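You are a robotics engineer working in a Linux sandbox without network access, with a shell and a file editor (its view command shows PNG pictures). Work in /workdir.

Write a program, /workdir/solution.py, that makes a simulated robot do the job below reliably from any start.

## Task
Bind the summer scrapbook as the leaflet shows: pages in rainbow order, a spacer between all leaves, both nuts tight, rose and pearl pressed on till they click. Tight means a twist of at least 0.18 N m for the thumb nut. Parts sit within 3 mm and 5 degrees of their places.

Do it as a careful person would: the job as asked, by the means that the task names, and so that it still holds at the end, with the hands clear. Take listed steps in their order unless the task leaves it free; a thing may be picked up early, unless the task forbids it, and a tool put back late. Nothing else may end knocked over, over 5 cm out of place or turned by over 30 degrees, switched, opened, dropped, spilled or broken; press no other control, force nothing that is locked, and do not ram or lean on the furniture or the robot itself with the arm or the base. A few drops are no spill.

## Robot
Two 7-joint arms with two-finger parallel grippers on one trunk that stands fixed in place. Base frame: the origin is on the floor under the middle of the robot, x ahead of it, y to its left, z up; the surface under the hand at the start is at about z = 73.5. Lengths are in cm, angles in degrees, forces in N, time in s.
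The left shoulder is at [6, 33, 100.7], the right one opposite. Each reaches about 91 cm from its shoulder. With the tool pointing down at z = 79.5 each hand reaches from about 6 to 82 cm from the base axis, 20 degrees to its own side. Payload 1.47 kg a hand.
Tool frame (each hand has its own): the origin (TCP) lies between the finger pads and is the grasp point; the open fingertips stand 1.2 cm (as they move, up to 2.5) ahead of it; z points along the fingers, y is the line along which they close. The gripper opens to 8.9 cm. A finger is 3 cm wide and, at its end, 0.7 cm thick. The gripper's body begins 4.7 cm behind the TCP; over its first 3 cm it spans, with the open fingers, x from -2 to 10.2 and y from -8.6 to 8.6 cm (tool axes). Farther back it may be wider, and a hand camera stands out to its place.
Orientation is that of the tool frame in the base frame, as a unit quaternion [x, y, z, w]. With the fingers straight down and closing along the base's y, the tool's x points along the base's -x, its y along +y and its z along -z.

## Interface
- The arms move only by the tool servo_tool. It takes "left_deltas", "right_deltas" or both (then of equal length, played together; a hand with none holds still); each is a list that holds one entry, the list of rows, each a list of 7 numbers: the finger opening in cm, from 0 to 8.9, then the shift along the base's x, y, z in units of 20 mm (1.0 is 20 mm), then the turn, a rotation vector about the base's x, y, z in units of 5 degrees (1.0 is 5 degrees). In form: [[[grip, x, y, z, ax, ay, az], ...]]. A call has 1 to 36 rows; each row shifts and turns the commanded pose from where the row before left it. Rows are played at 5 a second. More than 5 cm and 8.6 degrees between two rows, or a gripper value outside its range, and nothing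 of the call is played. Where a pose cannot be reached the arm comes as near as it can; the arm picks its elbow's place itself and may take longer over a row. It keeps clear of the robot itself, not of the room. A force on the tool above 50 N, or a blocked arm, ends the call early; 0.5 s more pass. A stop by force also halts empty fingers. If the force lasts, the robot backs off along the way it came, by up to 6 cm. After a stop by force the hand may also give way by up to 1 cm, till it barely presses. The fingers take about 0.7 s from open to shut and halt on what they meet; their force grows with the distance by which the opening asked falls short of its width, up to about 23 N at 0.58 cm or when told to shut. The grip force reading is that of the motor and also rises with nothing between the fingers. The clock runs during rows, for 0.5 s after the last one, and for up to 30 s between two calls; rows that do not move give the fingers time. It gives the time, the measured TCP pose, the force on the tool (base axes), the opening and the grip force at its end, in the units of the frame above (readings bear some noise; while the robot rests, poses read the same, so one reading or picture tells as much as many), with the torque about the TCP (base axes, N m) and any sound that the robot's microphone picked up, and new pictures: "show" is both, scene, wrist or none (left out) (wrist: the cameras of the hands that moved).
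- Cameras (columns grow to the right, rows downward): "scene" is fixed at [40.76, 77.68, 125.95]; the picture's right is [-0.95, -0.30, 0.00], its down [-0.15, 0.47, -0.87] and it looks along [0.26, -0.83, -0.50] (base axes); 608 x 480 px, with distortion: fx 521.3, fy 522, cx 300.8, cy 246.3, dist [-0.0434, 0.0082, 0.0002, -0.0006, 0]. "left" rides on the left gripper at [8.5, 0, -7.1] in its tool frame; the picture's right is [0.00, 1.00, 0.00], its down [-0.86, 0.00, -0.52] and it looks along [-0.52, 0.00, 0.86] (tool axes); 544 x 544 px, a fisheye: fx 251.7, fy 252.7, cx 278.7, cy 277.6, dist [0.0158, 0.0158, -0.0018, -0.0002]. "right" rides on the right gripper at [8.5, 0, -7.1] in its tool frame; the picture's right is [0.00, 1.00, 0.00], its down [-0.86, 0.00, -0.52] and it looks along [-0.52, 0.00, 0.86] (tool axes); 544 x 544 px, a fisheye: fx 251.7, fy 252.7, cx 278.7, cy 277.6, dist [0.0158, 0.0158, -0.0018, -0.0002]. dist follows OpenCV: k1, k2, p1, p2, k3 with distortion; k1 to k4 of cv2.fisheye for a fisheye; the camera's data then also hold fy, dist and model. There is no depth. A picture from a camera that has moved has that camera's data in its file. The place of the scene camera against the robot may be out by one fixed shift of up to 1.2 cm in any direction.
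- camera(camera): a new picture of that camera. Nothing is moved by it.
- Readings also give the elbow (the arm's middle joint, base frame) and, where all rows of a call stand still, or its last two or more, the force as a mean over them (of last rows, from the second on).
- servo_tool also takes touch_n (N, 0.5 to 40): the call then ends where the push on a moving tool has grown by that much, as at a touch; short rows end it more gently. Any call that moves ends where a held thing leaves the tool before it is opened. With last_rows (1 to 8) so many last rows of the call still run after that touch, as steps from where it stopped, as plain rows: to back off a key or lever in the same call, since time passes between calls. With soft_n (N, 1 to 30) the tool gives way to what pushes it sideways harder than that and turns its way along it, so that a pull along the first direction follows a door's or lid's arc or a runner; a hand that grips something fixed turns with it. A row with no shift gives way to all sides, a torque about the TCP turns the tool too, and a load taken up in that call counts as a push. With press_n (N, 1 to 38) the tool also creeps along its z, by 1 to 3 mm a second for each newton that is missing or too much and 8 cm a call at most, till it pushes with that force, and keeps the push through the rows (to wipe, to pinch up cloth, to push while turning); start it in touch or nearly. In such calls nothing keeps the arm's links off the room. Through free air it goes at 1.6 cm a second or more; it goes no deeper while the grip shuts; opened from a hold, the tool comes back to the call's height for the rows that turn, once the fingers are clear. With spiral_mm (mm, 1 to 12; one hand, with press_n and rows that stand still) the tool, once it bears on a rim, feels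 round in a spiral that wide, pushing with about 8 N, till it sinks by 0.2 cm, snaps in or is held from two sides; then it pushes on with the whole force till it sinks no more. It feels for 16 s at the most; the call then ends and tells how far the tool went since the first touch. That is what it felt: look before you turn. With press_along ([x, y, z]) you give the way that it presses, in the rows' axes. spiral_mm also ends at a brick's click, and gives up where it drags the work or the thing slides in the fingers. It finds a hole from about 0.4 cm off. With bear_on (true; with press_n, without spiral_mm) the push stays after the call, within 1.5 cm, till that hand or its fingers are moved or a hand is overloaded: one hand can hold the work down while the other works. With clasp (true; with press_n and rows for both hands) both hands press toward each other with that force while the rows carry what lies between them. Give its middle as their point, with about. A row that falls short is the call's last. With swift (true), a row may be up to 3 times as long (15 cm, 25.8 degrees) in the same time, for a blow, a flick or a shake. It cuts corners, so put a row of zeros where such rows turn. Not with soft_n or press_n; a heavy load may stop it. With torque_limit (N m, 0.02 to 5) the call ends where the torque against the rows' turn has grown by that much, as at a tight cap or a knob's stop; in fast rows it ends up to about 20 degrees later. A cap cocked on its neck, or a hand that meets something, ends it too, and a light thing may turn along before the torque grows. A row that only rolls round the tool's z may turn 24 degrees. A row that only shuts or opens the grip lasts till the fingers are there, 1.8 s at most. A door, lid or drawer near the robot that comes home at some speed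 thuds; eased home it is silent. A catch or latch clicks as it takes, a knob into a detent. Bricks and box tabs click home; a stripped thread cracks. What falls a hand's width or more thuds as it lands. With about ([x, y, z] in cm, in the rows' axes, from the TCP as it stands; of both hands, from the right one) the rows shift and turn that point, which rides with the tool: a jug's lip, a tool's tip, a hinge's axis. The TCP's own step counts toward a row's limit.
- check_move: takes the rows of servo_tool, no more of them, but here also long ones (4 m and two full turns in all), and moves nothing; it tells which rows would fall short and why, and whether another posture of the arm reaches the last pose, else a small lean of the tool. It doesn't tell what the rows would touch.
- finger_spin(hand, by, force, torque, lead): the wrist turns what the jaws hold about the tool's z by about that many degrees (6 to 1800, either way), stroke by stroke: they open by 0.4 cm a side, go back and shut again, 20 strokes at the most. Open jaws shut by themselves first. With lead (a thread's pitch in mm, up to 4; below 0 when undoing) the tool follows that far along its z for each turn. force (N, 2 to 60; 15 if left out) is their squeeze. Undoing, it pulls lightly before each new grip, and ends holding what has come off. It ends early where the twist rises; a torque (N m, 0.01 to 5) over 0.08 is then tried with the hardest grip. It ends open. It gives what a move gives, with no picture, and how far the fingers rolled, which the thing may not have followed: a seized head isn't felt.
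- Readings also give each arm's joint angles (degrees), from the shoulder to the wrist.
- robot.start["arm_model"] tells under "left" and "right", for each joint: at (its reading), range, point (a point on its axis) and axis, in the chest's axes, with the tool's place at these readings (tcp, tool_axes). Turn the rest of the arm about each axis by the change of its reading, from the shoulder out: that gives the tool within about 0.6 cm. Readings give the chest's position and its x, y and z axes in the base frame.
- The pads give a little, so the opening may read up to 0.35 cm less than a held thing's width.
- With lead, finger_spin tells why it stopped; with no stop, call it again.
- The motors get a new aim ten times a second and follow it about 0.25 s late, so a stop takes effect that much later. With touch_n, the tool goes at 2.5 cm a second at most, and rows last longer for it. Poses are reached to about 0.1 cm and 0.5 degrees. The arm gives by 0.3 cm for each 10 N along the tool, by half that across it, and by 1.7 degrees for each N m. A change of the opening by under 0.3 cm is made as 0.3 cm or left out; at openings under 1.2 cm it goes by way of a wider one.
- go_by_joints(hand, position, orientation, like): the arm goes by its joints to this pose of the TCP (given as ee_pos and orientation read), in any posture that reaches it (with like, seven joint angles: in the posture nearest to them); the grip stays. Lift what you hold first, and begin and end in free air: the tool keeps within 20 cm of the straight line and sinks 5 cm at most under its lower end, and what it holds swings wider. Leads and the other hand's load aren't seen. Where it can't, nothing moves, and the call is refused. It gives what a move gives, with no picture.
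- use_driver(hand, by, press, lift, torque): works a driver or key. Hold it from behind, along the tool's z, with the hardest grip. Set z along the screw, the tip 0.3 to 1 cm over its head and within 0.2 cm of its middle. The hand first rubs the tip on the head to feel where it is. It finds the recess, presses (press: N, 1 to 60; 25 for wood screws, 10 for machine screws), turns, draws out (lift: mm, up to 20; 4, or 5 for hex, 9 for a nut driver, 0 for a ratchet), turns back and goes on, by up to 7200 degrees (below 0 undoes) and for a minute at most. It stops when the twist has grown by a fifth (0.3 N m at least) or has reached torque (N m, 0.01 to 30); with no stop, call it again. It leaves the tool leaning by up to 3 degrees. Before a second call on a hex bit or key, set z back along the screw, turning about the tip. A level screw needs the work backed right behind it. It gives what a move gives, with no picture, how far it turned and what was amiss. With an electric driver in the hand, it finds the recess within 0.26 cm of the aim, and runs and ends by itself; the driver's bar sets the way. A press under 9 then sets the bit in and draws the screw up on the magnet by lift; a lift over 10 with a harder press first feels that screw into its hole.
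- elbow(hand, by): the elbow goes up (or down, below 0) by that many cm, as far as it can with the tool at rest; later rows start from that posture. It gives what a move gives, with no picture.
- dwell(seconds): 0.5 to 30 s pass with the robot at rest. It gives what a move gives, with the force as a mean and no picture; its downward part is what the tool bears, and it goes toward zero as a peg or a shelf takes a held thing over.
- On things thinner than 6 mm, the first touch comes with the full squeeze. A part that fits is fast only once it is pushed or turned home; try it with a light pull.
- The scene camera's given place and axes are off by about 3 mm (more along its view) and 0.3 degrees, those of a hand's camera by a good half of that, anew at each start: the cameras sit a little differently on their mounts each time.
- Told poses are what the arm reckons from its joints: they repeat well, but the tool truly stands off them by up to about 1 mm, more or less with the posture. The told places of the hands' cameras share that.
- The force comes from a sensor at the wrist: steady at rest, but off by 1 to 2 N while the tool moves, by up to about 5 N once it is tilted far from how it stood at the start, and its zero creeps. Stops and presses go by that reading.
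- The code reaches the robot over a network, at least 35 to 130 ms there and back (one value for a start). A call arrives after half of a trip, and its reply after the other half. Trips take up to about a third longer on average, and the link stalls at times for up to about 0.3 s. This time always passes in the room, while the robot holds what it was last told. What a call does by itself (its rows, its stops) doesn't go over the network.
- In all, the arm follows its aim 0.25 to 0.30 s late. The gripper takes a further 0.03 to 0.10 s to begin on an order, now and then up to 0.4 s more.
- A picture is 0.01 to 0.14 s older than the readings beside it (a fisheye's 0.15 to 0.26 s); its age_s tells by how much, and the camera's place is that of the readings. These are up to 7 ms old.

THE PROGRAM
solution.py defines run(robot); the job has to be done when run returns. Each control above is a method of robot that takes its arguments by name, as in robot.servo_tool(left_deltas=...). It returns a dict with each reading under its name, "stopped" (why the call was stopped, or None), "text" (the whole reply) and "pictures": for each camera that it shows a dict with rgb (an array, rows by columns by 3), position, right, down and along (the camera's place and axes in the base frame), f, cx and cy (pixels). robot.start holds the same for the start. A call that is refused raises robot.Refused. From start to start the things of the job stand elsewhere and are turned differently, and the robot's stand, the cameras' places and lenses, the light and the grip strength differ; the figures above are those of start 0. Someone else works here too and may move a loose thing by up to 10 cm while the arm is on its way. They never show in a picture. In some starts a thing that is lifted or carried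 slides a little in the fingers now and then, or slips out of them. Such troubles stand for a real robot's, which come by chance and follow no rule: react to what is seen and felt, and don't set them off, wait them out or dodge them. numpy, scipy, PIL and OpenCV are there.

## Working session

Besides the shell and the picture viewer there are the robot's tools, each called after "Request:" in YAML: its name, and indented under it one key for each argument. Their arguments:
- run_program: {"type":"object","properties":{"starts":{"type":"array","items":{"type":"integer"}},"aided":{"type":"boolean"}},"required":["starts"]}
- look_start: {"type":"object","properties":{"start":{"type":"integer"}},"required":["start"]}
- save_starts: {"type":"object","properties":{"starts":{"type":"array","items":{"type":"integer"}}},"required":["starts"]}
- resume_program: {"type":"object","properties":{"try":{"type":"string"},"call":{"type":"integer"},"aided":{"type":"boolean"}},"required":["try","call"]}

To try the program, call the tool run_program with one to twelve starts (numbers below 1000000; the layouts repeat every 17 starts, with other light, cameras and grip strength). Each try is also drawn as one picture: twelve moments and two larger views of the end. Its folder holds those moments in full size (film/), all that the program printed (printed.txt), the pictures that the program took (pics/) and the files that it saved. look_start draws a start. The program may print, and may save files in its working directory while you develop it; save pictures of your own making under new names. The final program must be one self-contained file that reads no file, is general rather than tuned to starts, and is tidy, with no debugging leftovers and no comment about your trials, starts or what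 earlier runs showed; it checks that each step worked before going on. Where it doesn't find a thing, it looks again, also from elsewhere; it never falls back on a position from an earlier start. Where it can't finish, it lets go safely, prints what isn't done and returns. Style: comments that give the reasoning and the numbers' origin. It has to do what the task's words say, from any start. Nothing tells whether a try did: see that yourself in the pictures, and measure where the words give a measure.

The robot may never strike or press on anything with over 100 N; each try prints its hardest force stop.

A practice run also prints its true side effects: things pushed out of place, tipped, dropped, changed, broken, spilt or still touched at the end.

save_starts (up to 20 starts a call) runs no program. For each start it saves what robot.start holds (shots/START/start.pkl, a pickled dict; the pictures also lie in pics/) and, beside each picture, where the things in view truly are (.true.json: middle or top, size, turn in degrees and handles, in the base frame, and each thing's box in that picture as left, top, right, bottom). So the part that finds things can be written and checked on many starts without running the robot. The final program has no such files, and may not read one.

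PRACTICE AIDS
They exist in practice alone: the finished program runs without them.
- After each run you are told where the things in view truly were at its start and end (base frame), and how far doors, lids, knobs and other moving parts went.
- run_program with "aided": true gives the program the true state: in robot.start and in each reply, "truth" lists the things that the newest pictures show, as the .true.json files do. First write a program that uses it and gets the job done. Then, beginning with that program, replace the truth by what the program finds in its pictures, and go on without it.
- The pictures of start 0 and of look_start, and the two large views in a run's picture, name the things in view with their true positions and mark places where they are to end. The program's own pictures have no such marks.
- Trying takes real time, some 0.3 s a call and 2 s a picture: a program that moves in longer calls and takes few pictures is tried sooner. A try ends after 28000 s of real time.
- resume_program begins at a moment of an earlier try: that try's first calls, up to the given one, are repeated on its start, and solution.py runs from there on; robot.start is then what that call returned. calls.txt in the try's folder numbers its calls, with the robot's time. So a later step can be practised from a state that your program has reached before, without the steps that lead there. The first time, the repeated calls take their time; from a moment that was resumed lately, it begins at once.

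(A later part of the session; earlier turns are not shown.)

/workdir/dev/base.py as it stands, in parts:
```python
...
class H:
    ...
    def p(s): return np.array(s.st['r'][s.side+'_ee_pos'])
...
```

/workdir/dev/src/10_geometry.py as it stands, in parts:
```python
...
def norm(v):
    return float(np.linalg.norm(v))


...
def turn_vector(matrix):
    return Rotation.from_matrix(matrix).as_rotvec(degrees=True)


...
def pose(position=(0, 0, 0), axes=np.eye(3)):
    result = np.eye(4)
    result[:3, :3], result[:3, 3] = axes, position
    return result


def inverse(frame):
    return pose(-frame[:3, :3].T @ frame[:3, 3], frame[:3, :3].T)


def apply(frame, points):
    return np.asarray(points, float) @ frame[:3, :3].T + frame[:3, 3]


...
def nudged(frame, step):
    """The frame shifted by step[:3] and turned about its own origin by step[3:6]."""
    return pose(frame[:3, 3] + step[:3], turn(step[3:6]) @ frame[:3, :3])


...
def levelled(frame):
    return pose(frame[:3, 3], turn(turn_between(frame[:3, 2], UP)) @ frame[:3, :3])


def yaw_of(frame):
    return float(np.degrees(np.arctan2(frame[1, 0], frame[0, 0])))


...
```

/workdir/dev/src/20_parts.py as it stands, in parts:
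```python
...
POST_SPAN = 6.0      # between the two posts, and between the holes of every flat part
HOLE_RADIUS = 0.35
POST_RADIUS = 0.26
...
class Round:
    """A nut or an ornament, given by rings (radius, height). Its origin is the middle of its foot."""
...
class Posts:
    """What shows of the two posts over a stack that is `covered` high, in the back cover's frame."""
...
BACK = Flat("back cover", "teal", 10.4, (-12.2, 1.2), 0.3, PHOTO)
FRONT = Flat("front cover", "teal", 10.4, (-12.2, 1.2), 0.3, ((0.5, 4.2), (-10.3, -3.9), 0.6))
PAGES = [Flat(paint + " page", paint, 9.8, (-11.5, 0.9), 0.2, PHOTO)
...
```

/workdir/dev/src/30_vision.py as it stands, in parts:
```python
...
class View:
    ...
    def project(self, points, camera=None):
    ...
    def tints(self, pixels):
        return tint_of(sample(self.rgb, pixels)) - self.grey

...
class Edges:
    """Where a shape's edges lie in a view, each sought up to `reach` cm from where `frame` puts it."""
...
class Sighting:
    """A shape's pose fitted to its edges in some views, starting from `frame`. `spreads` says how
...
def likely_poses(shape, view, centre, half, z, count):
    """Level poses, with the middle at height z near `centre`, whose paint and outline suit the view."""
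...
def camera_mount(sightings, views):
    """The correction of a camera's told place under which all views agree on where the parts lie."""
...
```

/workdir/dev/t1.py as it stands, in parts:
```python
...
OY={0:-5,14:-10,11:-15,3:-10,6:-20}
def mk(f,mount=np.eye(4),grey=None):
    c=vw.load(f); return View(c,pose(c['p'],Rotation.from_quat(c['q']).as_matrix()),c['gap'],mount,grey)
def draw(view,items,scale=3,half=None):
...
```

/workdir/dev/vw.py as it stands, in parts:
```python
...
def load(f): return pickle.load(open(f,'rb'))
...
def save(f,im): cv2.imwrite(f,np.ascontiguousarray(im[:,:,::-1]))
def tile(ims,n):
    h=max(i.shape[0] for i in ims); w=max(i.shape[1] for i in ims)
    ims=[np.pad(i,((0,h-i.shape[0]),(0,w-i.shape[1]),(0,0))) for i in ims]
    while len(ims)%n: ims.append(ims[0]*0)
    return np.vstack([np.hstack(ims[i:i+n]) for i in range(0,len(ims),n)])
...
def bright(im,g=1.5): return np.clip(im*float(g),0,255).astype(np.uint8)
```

```bash
cd /workdir/dev; cat > t2.py <<'EOF'
exec(open('t1.py').read().split("if __name__")[0])
import pickle,collections
from scipy.optimize import least_squares
def nominal(s):
    oy=OY[s]; P={p.paint:p for p in PAGES}
    n=dict(red=(P['red'],53.5,39.5,75.5),yel=(P['yellow'],53.5,23.5,75.5),vio=(P['violet'],66.3,23.5,75.5),blu=(P['blue'],53,7,75.5),ora=(P['orange'],53.5,-9.5,75.5),gre=(P['green'],53.5,-25.5,75.5),
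      spL=(SPACER,67.5,35.5,75.8),spR=(SPACER,67.5,-32.5,75.8),bar=(BAR,67.5,-25.3,75.6),back=(BACK,66.3,7,74.8),cov=(FRONT,66.3,-9.5,75.6))
    return {k:(v[0],pose([v[1],v[2]+oy,v[3]])) for k,v in n.items()}
def dims(shape,frame,views):
    g=Sighting(shape,frame,views,[1,1,1,3,3,5]); frame=g.frame
    E=[Edges(v,shape,frame,0.2) for v in views]
    rim=np.concatenate([np.full(len(r[0]),i) for i,r in enumerate(shape.rims)]); N=np.vstack([r[1] for r in shape.rims])
    B={'halfw':N*((rim==0)&(abs(N[:,0])>.5))[:,None],'spine':N*((rim==0)&(N[:,1]>.5))[:,None],'fore':N*((rim==0)&(N[:,1]<-.5))[:,None],'hole':-N*((rim==1)|(rim==2))[:,None],
       'span':np.outer((rim==2)*.5-(rim==1)*.5,[1,0,0])}
    if shape.block:
        B.update({'bx-':N*((rim==3)&(N[:,0]<-.5))[:,None],'bx+':N*((rim==3)&(N[:,0]>.5))[:,None],'by-':N*((rim==3)&(N[:,1]<-.5))[:,None],'by+':N*((rim==3)&(N[:,1]>.5))[:,None],'bz':np.outer(rim==3,UP)})
    Bs=np.array(list(B.values()))
    def res(x):
        F=nudged(frame,x); dP=np.tensordot(x[6:],Bs,1)
        return np.concatenate([e.weights**2*np.sum((e.pixels-e.view.project(apply(F,e.points+dP)))*e.normals,1) for e in E])
    x=least_squares(res,np.zeros(6+len(B)),loss='cauchy',f_scale=.7).x
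    F=nudged(frame,x)
    return F,dict(zip(B,x[6:]))
if __name__=='__main__':
  mounts={}; acc=collections.defaultdict(list)
  for s in OY:
    d='../runs/011_start%d/'%s; n=nominal(s)
    for side,vs,parts in (('L',['L_s0','L_red','L_yel','L_vio','L_sp','L_c1','L_c2','L_c3'],['red','yel','vio','spL']),('R',['R_s0','R_s1','R_b0','R_b1','R_b2','R_blu','R_ora','R_gre','R_sp','R_cov','R_f0'],['blu','ora','gre','spR','bar'])):
        grey=mk(d+side+'_s0.pkl').grey[:2]; views=[mk(d+v+'.pkl',grey=grey) for v in vs]
        sg=[Sighting(*n[k],views[:2],[1,1,1,3,3,5]) for k in parts]
        m=camera_mount(sg,views); mounts[s,side]=(m,grey); print(s,side,m[:3,3],turn_vector(m[:3,:3]))
        for v in views: v.camera=v.told@m
        for k in parts+(['back']+['cov']*(s!=0) if side=='R' else []):
            F,dd=dims(*n[k],views); acc[k].append(np.r_[F[:3,3]-n[k][1][:3,3],list(dd.values())])
            keys=list(dd) if len(dd)>5 else keys
  print(keys)
  for k,v in acc.items(): print(k,np.mean(v,0),'\n    ',np.std(v,0))
  pickle.dump(mounts,open('mounts.pkl','wb'))
EOF
python3 t2.py
```

```text
0 L [ 0.187  0.079 -0.028] [-0.22  -0.067 -0.056]
0 R [0.007 0.039 0.039] [-0.123  0.261 -0.138]
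14 L [ 0.125 -0.074 -0.111] [-0.283 -0.021  0.082]
14 R [-0.049 -0.195 -0.031] [-0.145 -0.073  0.007]
11 L [ 0.267  0.097 -0.327] [-0.169 -0.077 -0.006]
11 R [-0.207 -0.055  0.04 ] [-0.141 -0.102  0.063]
3 L [ 0.118 -0.2   -0.179] [-0.123  0.216 -0.048]
3 R [-0.041 -0.039 -0.006] [-0.042  0.296  0.034]
6 L [-0.101  0.042  0.017] [-0.253  0.028  0.158]
6 R [-0.123 -0.291 -0.186] [-0.197  0.296  0.004]
['halfw', 'spine', 'fore', 'hole', 'span', 'bx-', 'bx+', 'by-', 'by+', 'bz']
red [-0.006  0.009 -0.011  0.005  0.01   0.013 -0.025 -0.004 -0.003 -0.011 -0.003  0.001  0.02 ] 
     [0.051 0.027 0.014 0.007 0.003 0.021 0.005 0.008 0.003 0.01  0.019 0.008 0.013]
yel [-0.013  0.02  -0.011  0.003  0.022 -0.006 -0.033 -0.007 -0.03  -0.036 -0.046 -0.006  0.081] 
     [0.035 0.048 0.008 0.007 0.005 0.019 0.006 0.009 0.004 0.01  0.021 0.009 0.012]
vio [-0.016  0.013 -0.007  0.013  0.014 -0.007 -0.028  0.006 -0.001 -0.009 -0.005  0.006  0.01 ] 
     [0.048 0.048 0.024 0.005 0.01  0.018 0.005 0.003 0.005 0.004 0.016 0.013 0.007]
spL [-0.022  0.     0.037 -0.008  0.013  0.004 -0.02  -0.025] 
     [0.059 0.044 0.025 0.005 0.004 0.006 0.003 0.012]
blu [-0.006  0.059 -0.121  0.007  0.002  0.021 -0.033 -0.001 -0.005 -0.004  0.015 -0.001  0.041] 
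     [0.007 0.042 0.221 0.005 0.005 0.009 0.008 0.008 0.002 0.008 0.007 0.007 0.019]
ora [ 0.016  0.053 -0.109  0.005  0.012  0.026 -0.034 -0.005 -0.01  -0.022  0.01  -0.022  0.073] 
     [0.017 0.055 0.21  0.004 0.008 0.017 0.01  0.005 0.004 0.004 0.017 0.012 0.017]
gre [ 0.04   0.042 -0.078  0.006  0.016 -0.003 -0.027 -0.005 -0.017 -0.01  -0.023  0.002  0.058] 
     [0.034 0.05  0.206 0.007 0.004 0.022 0.007 0.008 0.009 0.008 0.026 0.007 0.01 ]
spR [ 0.035  0.058 -0.027 -0.011  0.03   0.003 -0.03  -0.017] 
     [0.042 0.073 0.187 0.01  0.024 0.007 0.008 0.009]
bar [ 0.025  0.038 -0.042 -0.014  0.024 -0.005 -0.028 -0.017] 
     [0.036 0.064 0.187 0.009 0.005 0.013 0.007 0.01 ]
back [-0.01   0.106 -0.111  0.015 -0.031  0.086 -0.039  0.031  0.01   0.004  0.053 -0.036  0.003] 
     [0.012 0.069 0.232 0.01  0.003 0.025 0.002 0.013 0.012 0.005 0.018 0.01  0.019]
cov [ 0.007  0.04  -0.079  0.001 -0.002  0.021 -0.032  0.002  0.112 -0.187 -0.023 -0.076  0.092] 
     [0.024 0.062 0.17  0.004 0.015 0.03  0.006 0.006 0.008 0.016 0.041 0.02  0.12 ]
```

```bash
cd /workdir/dev; sed -i 's/HOLE_RADIUS = 0.35/HOLE_RADIUS = 0.32/; s/((0.5, 4.2), (-10.3, -3.9), 0.6)/((0.4, 4.0), (-10.3, -4.0), 0.6)/' src/20_parts.py; cat > t3.py <<'EOF'
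exec(open('t2.py').read().split("\nif __name__")[0])
mounts=pickle.load(open('mounts.pkl','rb'))
def V(s,n): return mk('../runs/011_start%d/%s.pkl'%(s,n),*mounts[s,n[0]])
if __name__=='__main__':
  ims=[]
  for s in OY:
    n=nominal(s); vs=[V(s,'R_b%d'%i) for i in range(4)]
    b=Sighting(*n['back'],vs,[1,1,1,3,3,5]); print(s,'back',b.frame[:3,3],yaw_of(b.frame))
    for cov in (0,5.6):
      for k in ([0,1,2,3],[0],[1],[2],[3]):
        g=Sighting(Posts(cov),levelled(b.frame),[vs[i] for i in k],[.5,.5,.3 if len(k)>1 else .05,.01,.01,3],.3); 
        if s in(0,6): print('   ',cov,k,g.frame[:3,3]-b.frame[:3,3],'%.2f %.2f'%(yaw_of(g.frame),g.support))
        if len(k)>1 and cov==0: G=g
    if s in (14,6): ims+=[draw(vs[i],[(Posts(0),G.frame)],3,80) for i in (0,1,3)]
  vw.save('../tmp/a.png',vw.tile(ims,3))
EOF
python3 t3.py
```

```text
0 back [66.31   2.095 75.01 ] 0.12084120508465583
    0 [0, 1, 2, 3] [-0.006 -0.007  0.04 ] 0.21 0.95
    0 [0] [ 0.003 -0.002  0.008] -0.01 0.94
    0 [1] [-0.004  0.011  0.018] 0.21 0.98
    0 [2] [-0.032 -0.012  0.013] 0.17 0.94
    0 [3] [-0.004 -0.012  0.055] 0.31 0.96
    5.6 [0, 1, 2, 3] [-0.003 -0.026  0.057] 0.03 0.86
    5.6 [0] [ 0.014 -0.025  0.042] -0.03 0.86
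    5.6 [1] [-0.003  0.013  0.019] 0.22 0.93
    5.6 [2] [-0.021 -0.006  0.015] 0.02 0.81
    5.6 [3] [-0.001 -0.057  0.019] 0.08 0.93
14 back [66.294 -3.004 74.455] -0.012476946697235326
11 back [66.294 -7.976 74.885] 0.08852125037157295
3 back [66.298 -2.96  74.723] 0.09338047033846861
6 back [ 66.277 -12.811  74.415] 0.2557942972540887
    0 [0, 1, 2, 3] [ 0.015 -0.008 -0.072] 0.93 0.93
    0 [0] [ 0.002  0.017 -0.032] -0.03 0.93
    0 [1] [ 0.001 -0.036  0.033] 0.08 0.97
    0 [2] [-0.025 -0.004  0.018] 0.26 0.96
    0 [3] [ 0.07  -0.041  0.006] 0.30 0.95
    5.6 [0, 1, 2, 3] [ 0.006 -0.019  0.031] 0.31 0.86
    5.6 [0] [ 0.009 -0.016  0.024] 0.09 0.91
    5.6 [1] [-0.001 -0.027  0.033] -0.01 0.93
    5.6 [2] [-0.024 -0.009  0.028] 0.39 0.93
    5.6 [3] [ 0.075 -0.043  0.013] 0.35 0.90
```

View /workdir/tmp/a.png

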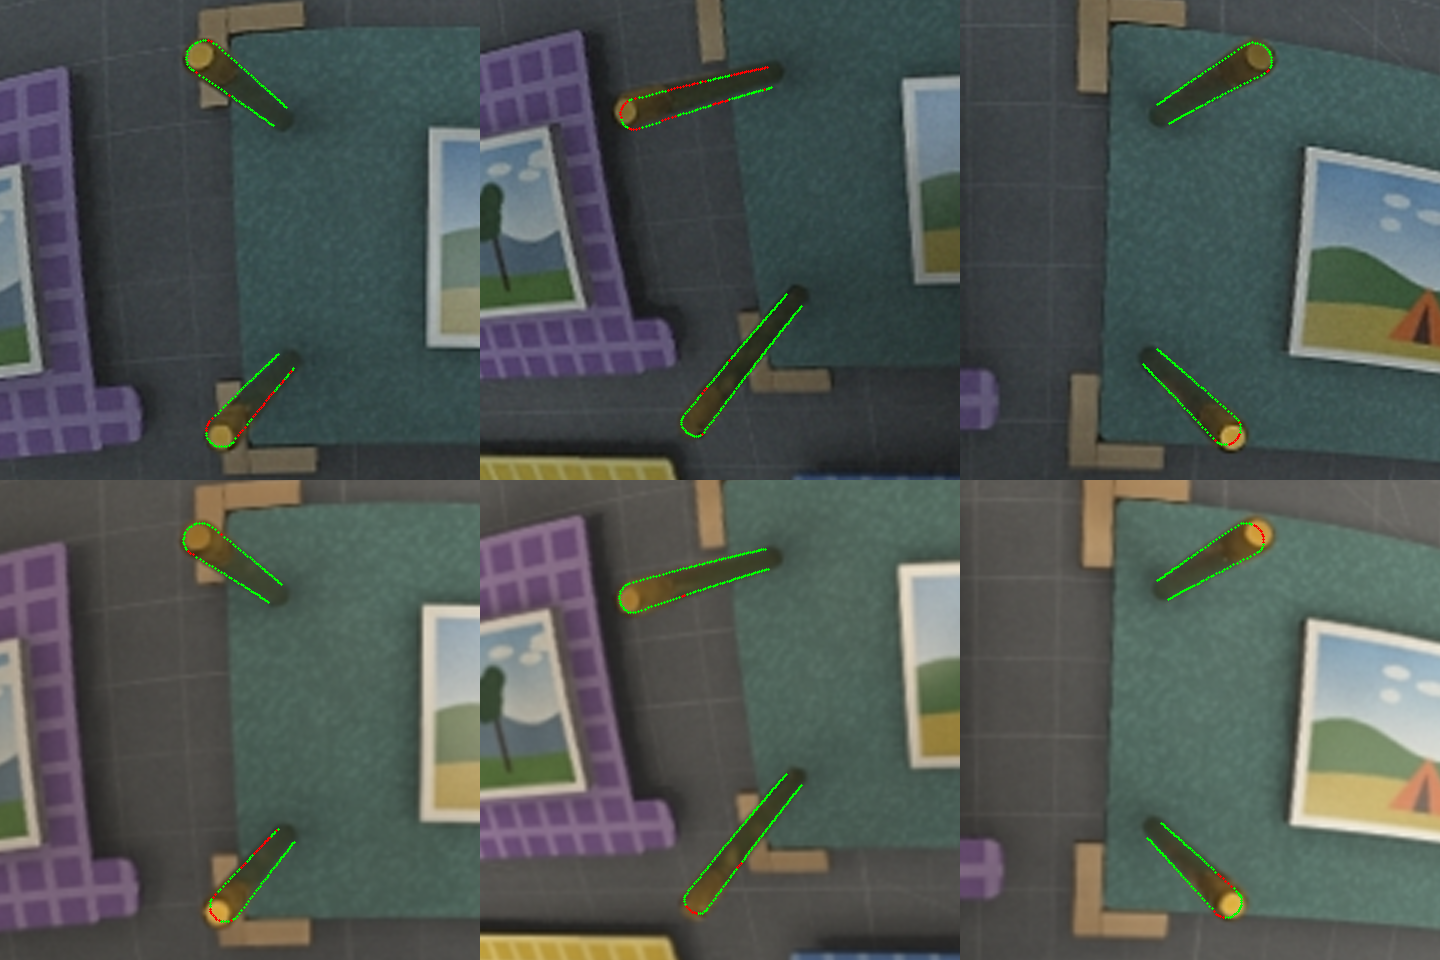

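```bash
cd /workdir/dev; cat > t4.py <<'EOF'
exec(open('t3.py').read().split("\nif __name__")[0])
rows=[]
def row(sh,f,vs):
    g=Sighting(sh,f,vs,[1,1,1,.1,.1,.01]); print(sh.name,g.frame[:3,3],g.support,[np.median(v.tints(v.project(apply(g.frame,sh.face))[:,None])[:,0],0) for v in vs])
    r=[]
    for v in vs:
        dist=norm(v.camera[:3,3]-g.middle); half=int(1.9*252/dist); sc=max(1,int(140/half))
        r.append(cv2.resize(draw(v,[(sh,g.frame)],sc,half),(250,250)))
    rows.append(np.hstack(r+[r[0]*0]*(6-len(r))))
grey=mk('../runs/003_start1/r_over.pkl').grey[:2]
vs=[mk('../runs/'+n+'.pkl',grey=grey) for n in ('003_start1/r_leaf','004_start1/p0','004_start1/p4','004_start1/s2','003_start1/r_cover','003_start1/r_spacers')]
for sh,vv in ((ROSE,[0,1,3,4,5]),(PEARL,[0,1,2,3])):
    p=likely_poses(sh,vs[0],np.array([77,-18,0]),7,75.3,1)[0]; row(sh,p,[vs[i] for i in vv])
vs=[V(14,n) for n in ('R_f0','R_f1','R_cov','R_sp','R_s0','R_b1')]
row(PEARL,likely_poses(PEARL,vs[0],np.array([76,-28,0]),3,75.3,1)[0],vs)
vs=[V(3,n) for n in ('R_f0','R_cov','R_s1','R_s0','R_b1','R_b2')]
row(ROSE,likely_poses(ROSE,vs[0],np.array([76,-20,0]),3,75.3,1)[0],vs)
vs=[V(3,n) for n in ('L_nut','L_sp','L_s0','L_s1','L_c1','L_vio')]
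row(NUT,likely_poses(NUT,vs[0],np.array([76,21.5,0]),2,75.3,1)[0],vs)
vw.save('../tmp/a.png',vw.bright(np.vstack(rows),1.3))
# pegs
for s in (14,11,3,6):
    n=nominal(s); vs=[V(s,k) for k in ('R_cov','R_sp','R_f0','R_s0')]
    c=Sighting(*n['cov'],vs,[1,1,1,3,3,5]); PEG=Round('peg','brass',((.25,0),(.25,1.0)))
    print([apply(inverse(c.frame),Sighting(PEG,c.frame@pose([-2.8,y,0]),vs[:3],[1,1,.2,.1,.1,.01],.3).frame[:3,3]) for y in (-5,-9.3)])
EOF
python3 t4.py
```

```text
rose [ 75.954 -15.834  73.968] 0.7226890756302521 [array([ 0.493,  0.094, -0.053], dtype=float32), array([ 0.457,  0.091, -0.021], dtype=float32), array([ 0.294,  0.015, -0.5  ], dtype=float32), array([ 0.344,  0.04 , -0.479], dtype=float32), array([ 0.488,  0.097, -0.064], dtype=float32)]
pearl [ 78.866 -23.505  74.162] 0.7755102040816326 [array([ 0.076, -0.155,  0.781], dtype=float32), array([ 0.075, -0.155,  0.871], dtype=float32), array([ 0.078, -0.156,  0.976], dtype=float32), array([ 0.071, -0.156,  0.681], dtype=float32)]
pearl [ 76.956 -28.14   74.204] 0.7333333333333333 [array([ 0.012, -0.07 ,  0.286], dtype=float32), array([ 0.027, -0.078,  0.519], dtype=float32), array([ 0.012,  0.054, -3.151], dtype=float32), array([ 0.019,  0.066, -3.1  ], dtype=float32), array([ 0.016, -0.073,  0.463], dtype=float32), array([ 0.02 , -0.075,  0.484], dtype=float32)]Traceback (most recent call last):
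  File "/workdir/dev/t4.py", line 17, in <module>
    row(ROSE,likely_poses(ROSE,vs[0],np.array([76,-20,0]),3,75.3,1)[0],vs)
             ~~~~~~~~~~~~~~~~~~~~~~~~~~~~~~~~~~~~~~~~~~~~~~~~~~~~~~^^^
IndexError: list index out of range
```

View /workdir/tmp/a.png

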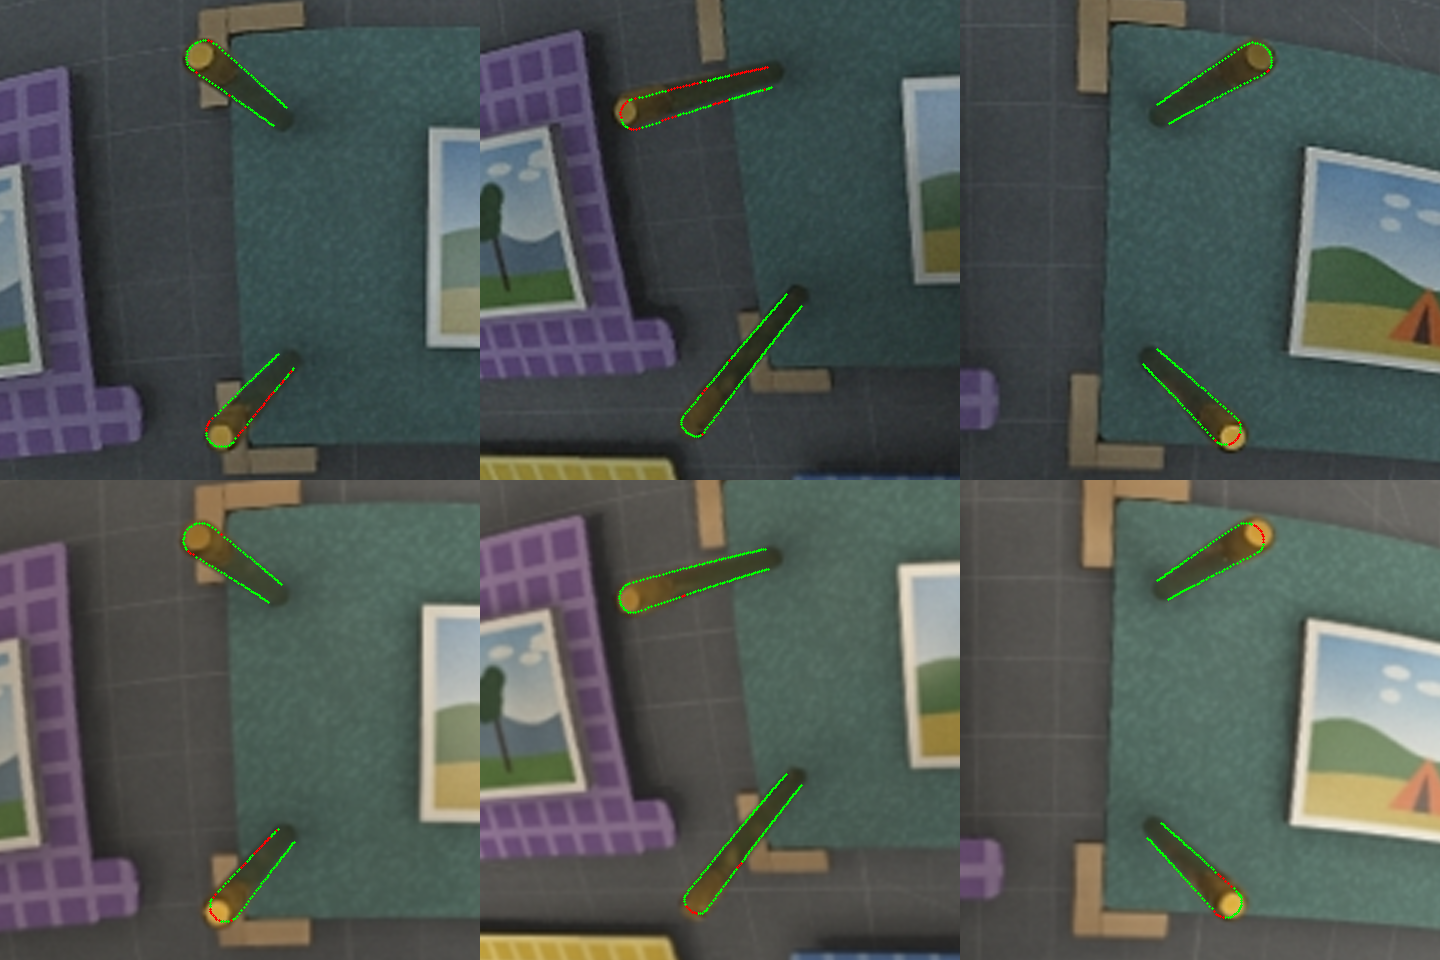

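```bash
cd /workdir && ls . dev dev/src && cat dev/src/10_geometry.py dev/src/20_parts.py
```

```text
.:
dev
pics
runs
shots
solution.py
start0
tmp

dev:
base.py
mounts.pkl
src
stats.py
t1.py
t2.py
t3.py
t4.py
vw.py

dev/src:
10_geometry.py
20_parts.py
30_vision.py
import copy

import cv2
import numpy as np
from scipy.spatial.transform import Rotation

# ---------------------------------------------------------------------------
# Geometry. Poses are 4 x 4 matrices; lengths are in cm, angles in degrees.
# ---------------------------------------------------------------------------

UP = np.array([0.0, 0.0, 1.0])


def norm(v):
    return float(np.linalg.norm(v))


def unit(v):
    v = np.asarray(v, float)
    return v / (np.linalg.norm(v, axis=-1, keepdims=True) + 1e-12)


def turn(vector):
    """The rotation matrix of a rotation vector."""
    return Rotation.from_rotvec(np.asarray(vector, float), degrees=True).as_matrix()


def turn_vector(matrix):
    return Rotation.from_matrix(matrix).as_rotvec(degrees=True)


def turn_between(a, b):
    """The shortest rotation vector that takes direction a to direction b."""
    axis = np.cross(a, b)
    return unit(axis) * np.degrees(np.arctan2(norm(axis), np.dot(a, b)))


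def pose(position=(0, 0, 0), axes=np.eye(3)):
    result = np.eye(4)
    result[:3, :3], result[:3, 3] = axes, position
    return result


def inverse(frame):
    return pose(-frame[:3, :3].T @ frame[:3, 3], frame[:3, :3].T)


def apply(frame, points):
    return np.asarray(points, float) @ frame[:3, :3].T + frame[:3, 3]


def shifted(frame, shift):
    return pose(frame[:3, 3] + shift, frame[:3, :3])


def at_height(frame, z):
    return shifted(frame, UP * (z - frame[2, 3]))


def nudged(frame, step):
    """The frame shifted by step[:3] and turned about its own origin by step[3:6]."""
    return pose(frame[:3, 3] + step[:3], turn(step[3:6]) @ frame[:3, :3])


def tilt_of(frame):
    return float(np.degrees(np.arccos(np.clip(frame[2, 2], -1, 1))))


def levelled(frame):
    return pose(frame[:3, 3], turn(turn_between(frame[:3, 2], UP)) @ frame[:3, :3])


def yaw_of(frame):
    return float(np.degrees(np.arctan2(frame[1, 0], frame[0, 0])))


def wrapped(angle):
    return (angle + 180) % 360 - 180


def apart(a, b):
    """The distance between two frames as seen from above."""
    return norm(a[:2, 3] - b[:2, 3])


def circle(count):
    angle = np.arange(count) * 2 * np.pi / count
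    return np.stack([np.cos(angle), np.sin(angle), 0 * angle], 1)


def box_points(xs, ys, zs, step):
    """A grid of points that fills a box, its corners included."""
    spans = [np.linspace(a, b, int(np.ceil(abs(b - a) / step)) + 1) for a, b in (xs, ys, zs)]
    return np.stack(np.meshgrid(*spans), -1).reshape(-1, 3)


# ---------------------------------------------------------------------------
# The kit. Sizes were measured on the parts with the hand cameras.
# ---------------------------------------------------------------------------

POST_SPAN = 6.0      # between the two posts, and between the holes of every flat part
HOLE_RADIUS = 0.32
POST_RADIUS = 0.26
POST_HEIGHT = 7.05   # over the back cover's face
THREAD_LENGTH = 1.2  # the thinner end of a post; the shaft under it makes a ledge
MAT_THICKNESS = 0.9

# Colours as (ln R/G, ln B/G) against the grey mat, which cancels light and colour cast.
PAINTS = {
    "red": (0.79, -0.06), "orange": (0.42, -0.54), "yellow": (0.13, -0.61),
    "green": (-0.36, -0.50), "blue": (-0.24, 0.29), "violet": (0.21, 0.32),
    "teal": (-0.21, -0.05), "tan": (0.25, -0.33), "brass": (0.19, -0.76),
    "rose": (0.55, 0.12), "pearl": (0.03, -0.14), "white": (0.05, -0.05),
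}


def likeness(tint, paint):
    """How well tints (two colour ratios and the brightness against the mat) suit a paint, 0 to 1."""
    target = np.array(PAINTS[paint])
    along = unit(target)
    miss = tint[..., :2] - target
    # Gloss and shade change a colour's strength far more than its hue.
    strength = (miss @ along) / (0.035 + (0.12 if paint == "tan" else 0.27) * norm(target))
    hue = (miss @ [-along[1], along[0]]) / (0.035 + 0.06 * norm(target))
    like = np.exp(-0.5 * (strength ** 2 + hue ** 2))
    if paint in ("white", "pearl"):
        like = like * np.clip((tint[..., 2] - 0.1) / 0.25, 0, 1)
    return like


def rectangle_edges(xs, ys, z, spare):
    """Points and outward normals along a rectangle, leaving out `spare` at the corners."""
    points, normals = [], []
    for end, sign in ((0, -1), (1, 1)):
        along_y = box_points((xs[end],) * 2, (ys[0] + spare, ys[1] - spare), (z, z), 0.25)
        along_x = box_points((xs[0] + spare, xs[1] - spare), (ys[end],) * 2, (z, z), 0.25)
        points += [along_y, along_x]
        normals += [np.tile([sign, 0.0, 0.0], (len(along_y), 1)), np.tile([0.0, sign, 0.0], (len(along_x), 1))]
    return np.vstack(points), np.vstack(normals)


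class Flat:
    """A strip or a leaf. Its origin lies on its upper face midway between the holes, x runs
    through the holes and y points to the spine. A leaf bears a raised block (photo or title)."""

    def __init__(self, name, paint, width, ys, thickness, block=None, corner=0.25):
        self.name, self.paint, self.thickness, self.block = name, paint, thickness, block
        self.xs, self.ys = (-width / 2, width / 2), ys
        self.zs = (-thickness, block[2] if block else 0.0)
        self.middle = np.array([0.0, np.mean(ys), 0.0])
        self.radius = norm([width / 2, (ys[1] - ys[0]) / 2])
        self.yaws = np.arange(0, 360 if block else 180, 5)
        rim = circle(20)
        self.rims = [(*rectangle_edges(self.xs, ys, 0, corner), thickness, paint)]
        self.rims += [(rim * HOLE_RADIUS + [x, 0, 0], -rim, 0.0, paint) for x in (-POST_SPAN / 2, POST_SPAN / 2)]
        if block:
            self.rims.append((*rectangle_edges(*block, 0.25), block[2], "white"))
        face = box_points((0.3 - width / 2, width / 2 - 0.3), (ys[0] + 0.3, ys[1] - 0.3), (0, 0), 0.5)
        bare = np.hypot(abs(face[:, 0]) - POST_SPAN / 2, face[:, 1]) > 0.6
        if block:
            bare &= ((abs(face[:, 0] - np.mean(block[0])) > np.ptp(block[0]) / 2 + 0.5)
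                     | (abs(face[:, 1] - np.mean(block[1])) > np.ptp(block[1]) / 2 + 0.5))
        self.face = face[bare]

    def outlines(self, eye):
        """The edges as seen from `eye`: points, tangents, outward normals, visible wall, paint."""
        for points, normals, wall, paint in self.rims:
            facing = np.sum((eye - points) * normals, 1) > 0
            yield points, np.cross(UP, normals), normals, wall * facing, paint


def silhouette(points, eye, step):
    """The outline of a convex cloud as seen from `eye`: points, tangents and outward normals."""
    ahead = unit(points.mean(0) - eye)
    across = unit(np.cross(ahead, [0.83, 0.55, 0.09]))
    rays = points - eye
    flat = np.stack([rays @ across, rays @ np.cross(ahead, across)], 1) / (rays @ ahead)[:, None]
    order = cv2.convexHull((flat * 1000).astype(np.float32), returnPoints=False)[:, 0]
    order = np.append(order, order[0])
    lengths = np.linalg.norm(np.diff(flat[order], axis=0), axis=1) * norm(points.mean(0) - eye)
    run = np.append(0, np.cumsum(lengths))
    stops = np.arange(0, run[-1], step)

    def along(s):
        return np.stack([np.interp(s % run[-1], run, points[order, i]) for i in range(3)], 1)

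    outline = along(stops)
    tangents = unit(along(stops + step / 2) - along(stops - step / 2))
    normals = unit(np.cross(tangents, outline - eye))
    normals *= np.sign(np.sum(normals * (outline - points.mean(0)), 1))[:, None]
    return outline, tangents, normals


class Round:
    """A nut or an ornament, given by rings (radius, height). Its origin is the middle of its foot."""

    block = None
    yaws = (0,)

    def __init__(self, name, paint, rings, bore=0.0):
        self.name, self.paint, self.bore = name, paint, bore
        self.radius = max(r for r, _ in rings)
        self.xs = self.ys = (-self.radius, self.radius)
        self.zs = (0.0, rings[-1][1])
        self.middle = UP * self.zs[1] / 2
        self.cloud = np.vstack([circle(48) * r + UP * z for r, z in rings])
        self.face = np.vstack([circle(12) * self.radius * k for k in (0.4, 0.7)]) + UP * 0.75 * self.zs[1]

    def outlines(self, eye):
        points, tangents, normals = silhouette(self.cloud, eye, 0.12)
        yield points, tangents, normals, np.zeros(len(points)), self.paint
        if self.bore:
            rim = circle(20)
            yield rim * self.bore + UP * self.zs[int(eye[2] > 0)], np.cross(UP, rim), -rim, np.zeros(20), self.paint


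class Posts:
    """What shows of the two posts over a stack that is `covered` high, in the back cover's frame."""

    def __init__(self, covered):
        self.covered = covered
        self.middle = UP * (covered + POST_HEIGHT) / 2
        rings = ((POST_RADIUS, covered - 1), (POST_RADIUS, POST_HEIGHT - 0.08), (POST_RADIUS - 0.07, POST_HEIGHT))
        self.cloud = np.vstack([circle(32) * r + UP * z for r, z in rings])

    def outlines(self, eye):
        for x in (-POST_SPAN / 2, POST_SPAN / 2):
            points, tangents, normals = silhouette(self.cloud + [x, 0, 0], eye, 0.05)
            shows = points[:, 2] > self.covered + 0.2
            yield points[shows], tangents[shows], normals[shows], np.zeros(shows.sum()), "brass"


PHOTO = ((-2.6, 2.6), (-10.4, -3.4), 0.6)
BACK = Flat("back cover", "teal", 10.4, (-12.2, 1.2), 0.3, PHOTO)
FRONT = Flat("front cover", "teal", 10.4, (-12.2, 1.2), 0.3, ((0.4, 4.0), (-10.3, -4.0), 0.6))
PAGES = [Flat(paint + " page", paint, 9.8, (-11.5, 0.9), 0.2, PHOTO)
         for paint in ("red", "orange", "yellow", "green", "blue", "violet")]
SPACER = Flat("spacer", "tan", 9.2, (-0.8, 0.8), 0.6, corner=0.15)
BAR = Flat("binding bar", "brass", 9.2, (-0.8, 0.8), 0.4, corner=0.5)
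NUT = Round("thumb nut", "brass", ((1.28, 0), (1.28, 1.4)), bore=0.28)
ROSE = Round("rose", "rose", ((1.1, 0), (1.1, 0.9), (1.3, 1.5), (0.7, 1.9)))
PEARL = Round("pearl", "pearl", ((1.1, 0), (1.1, 0.9), (0.95, 1.25), (0.55, 1.5), (0.05, 1.6)))
```

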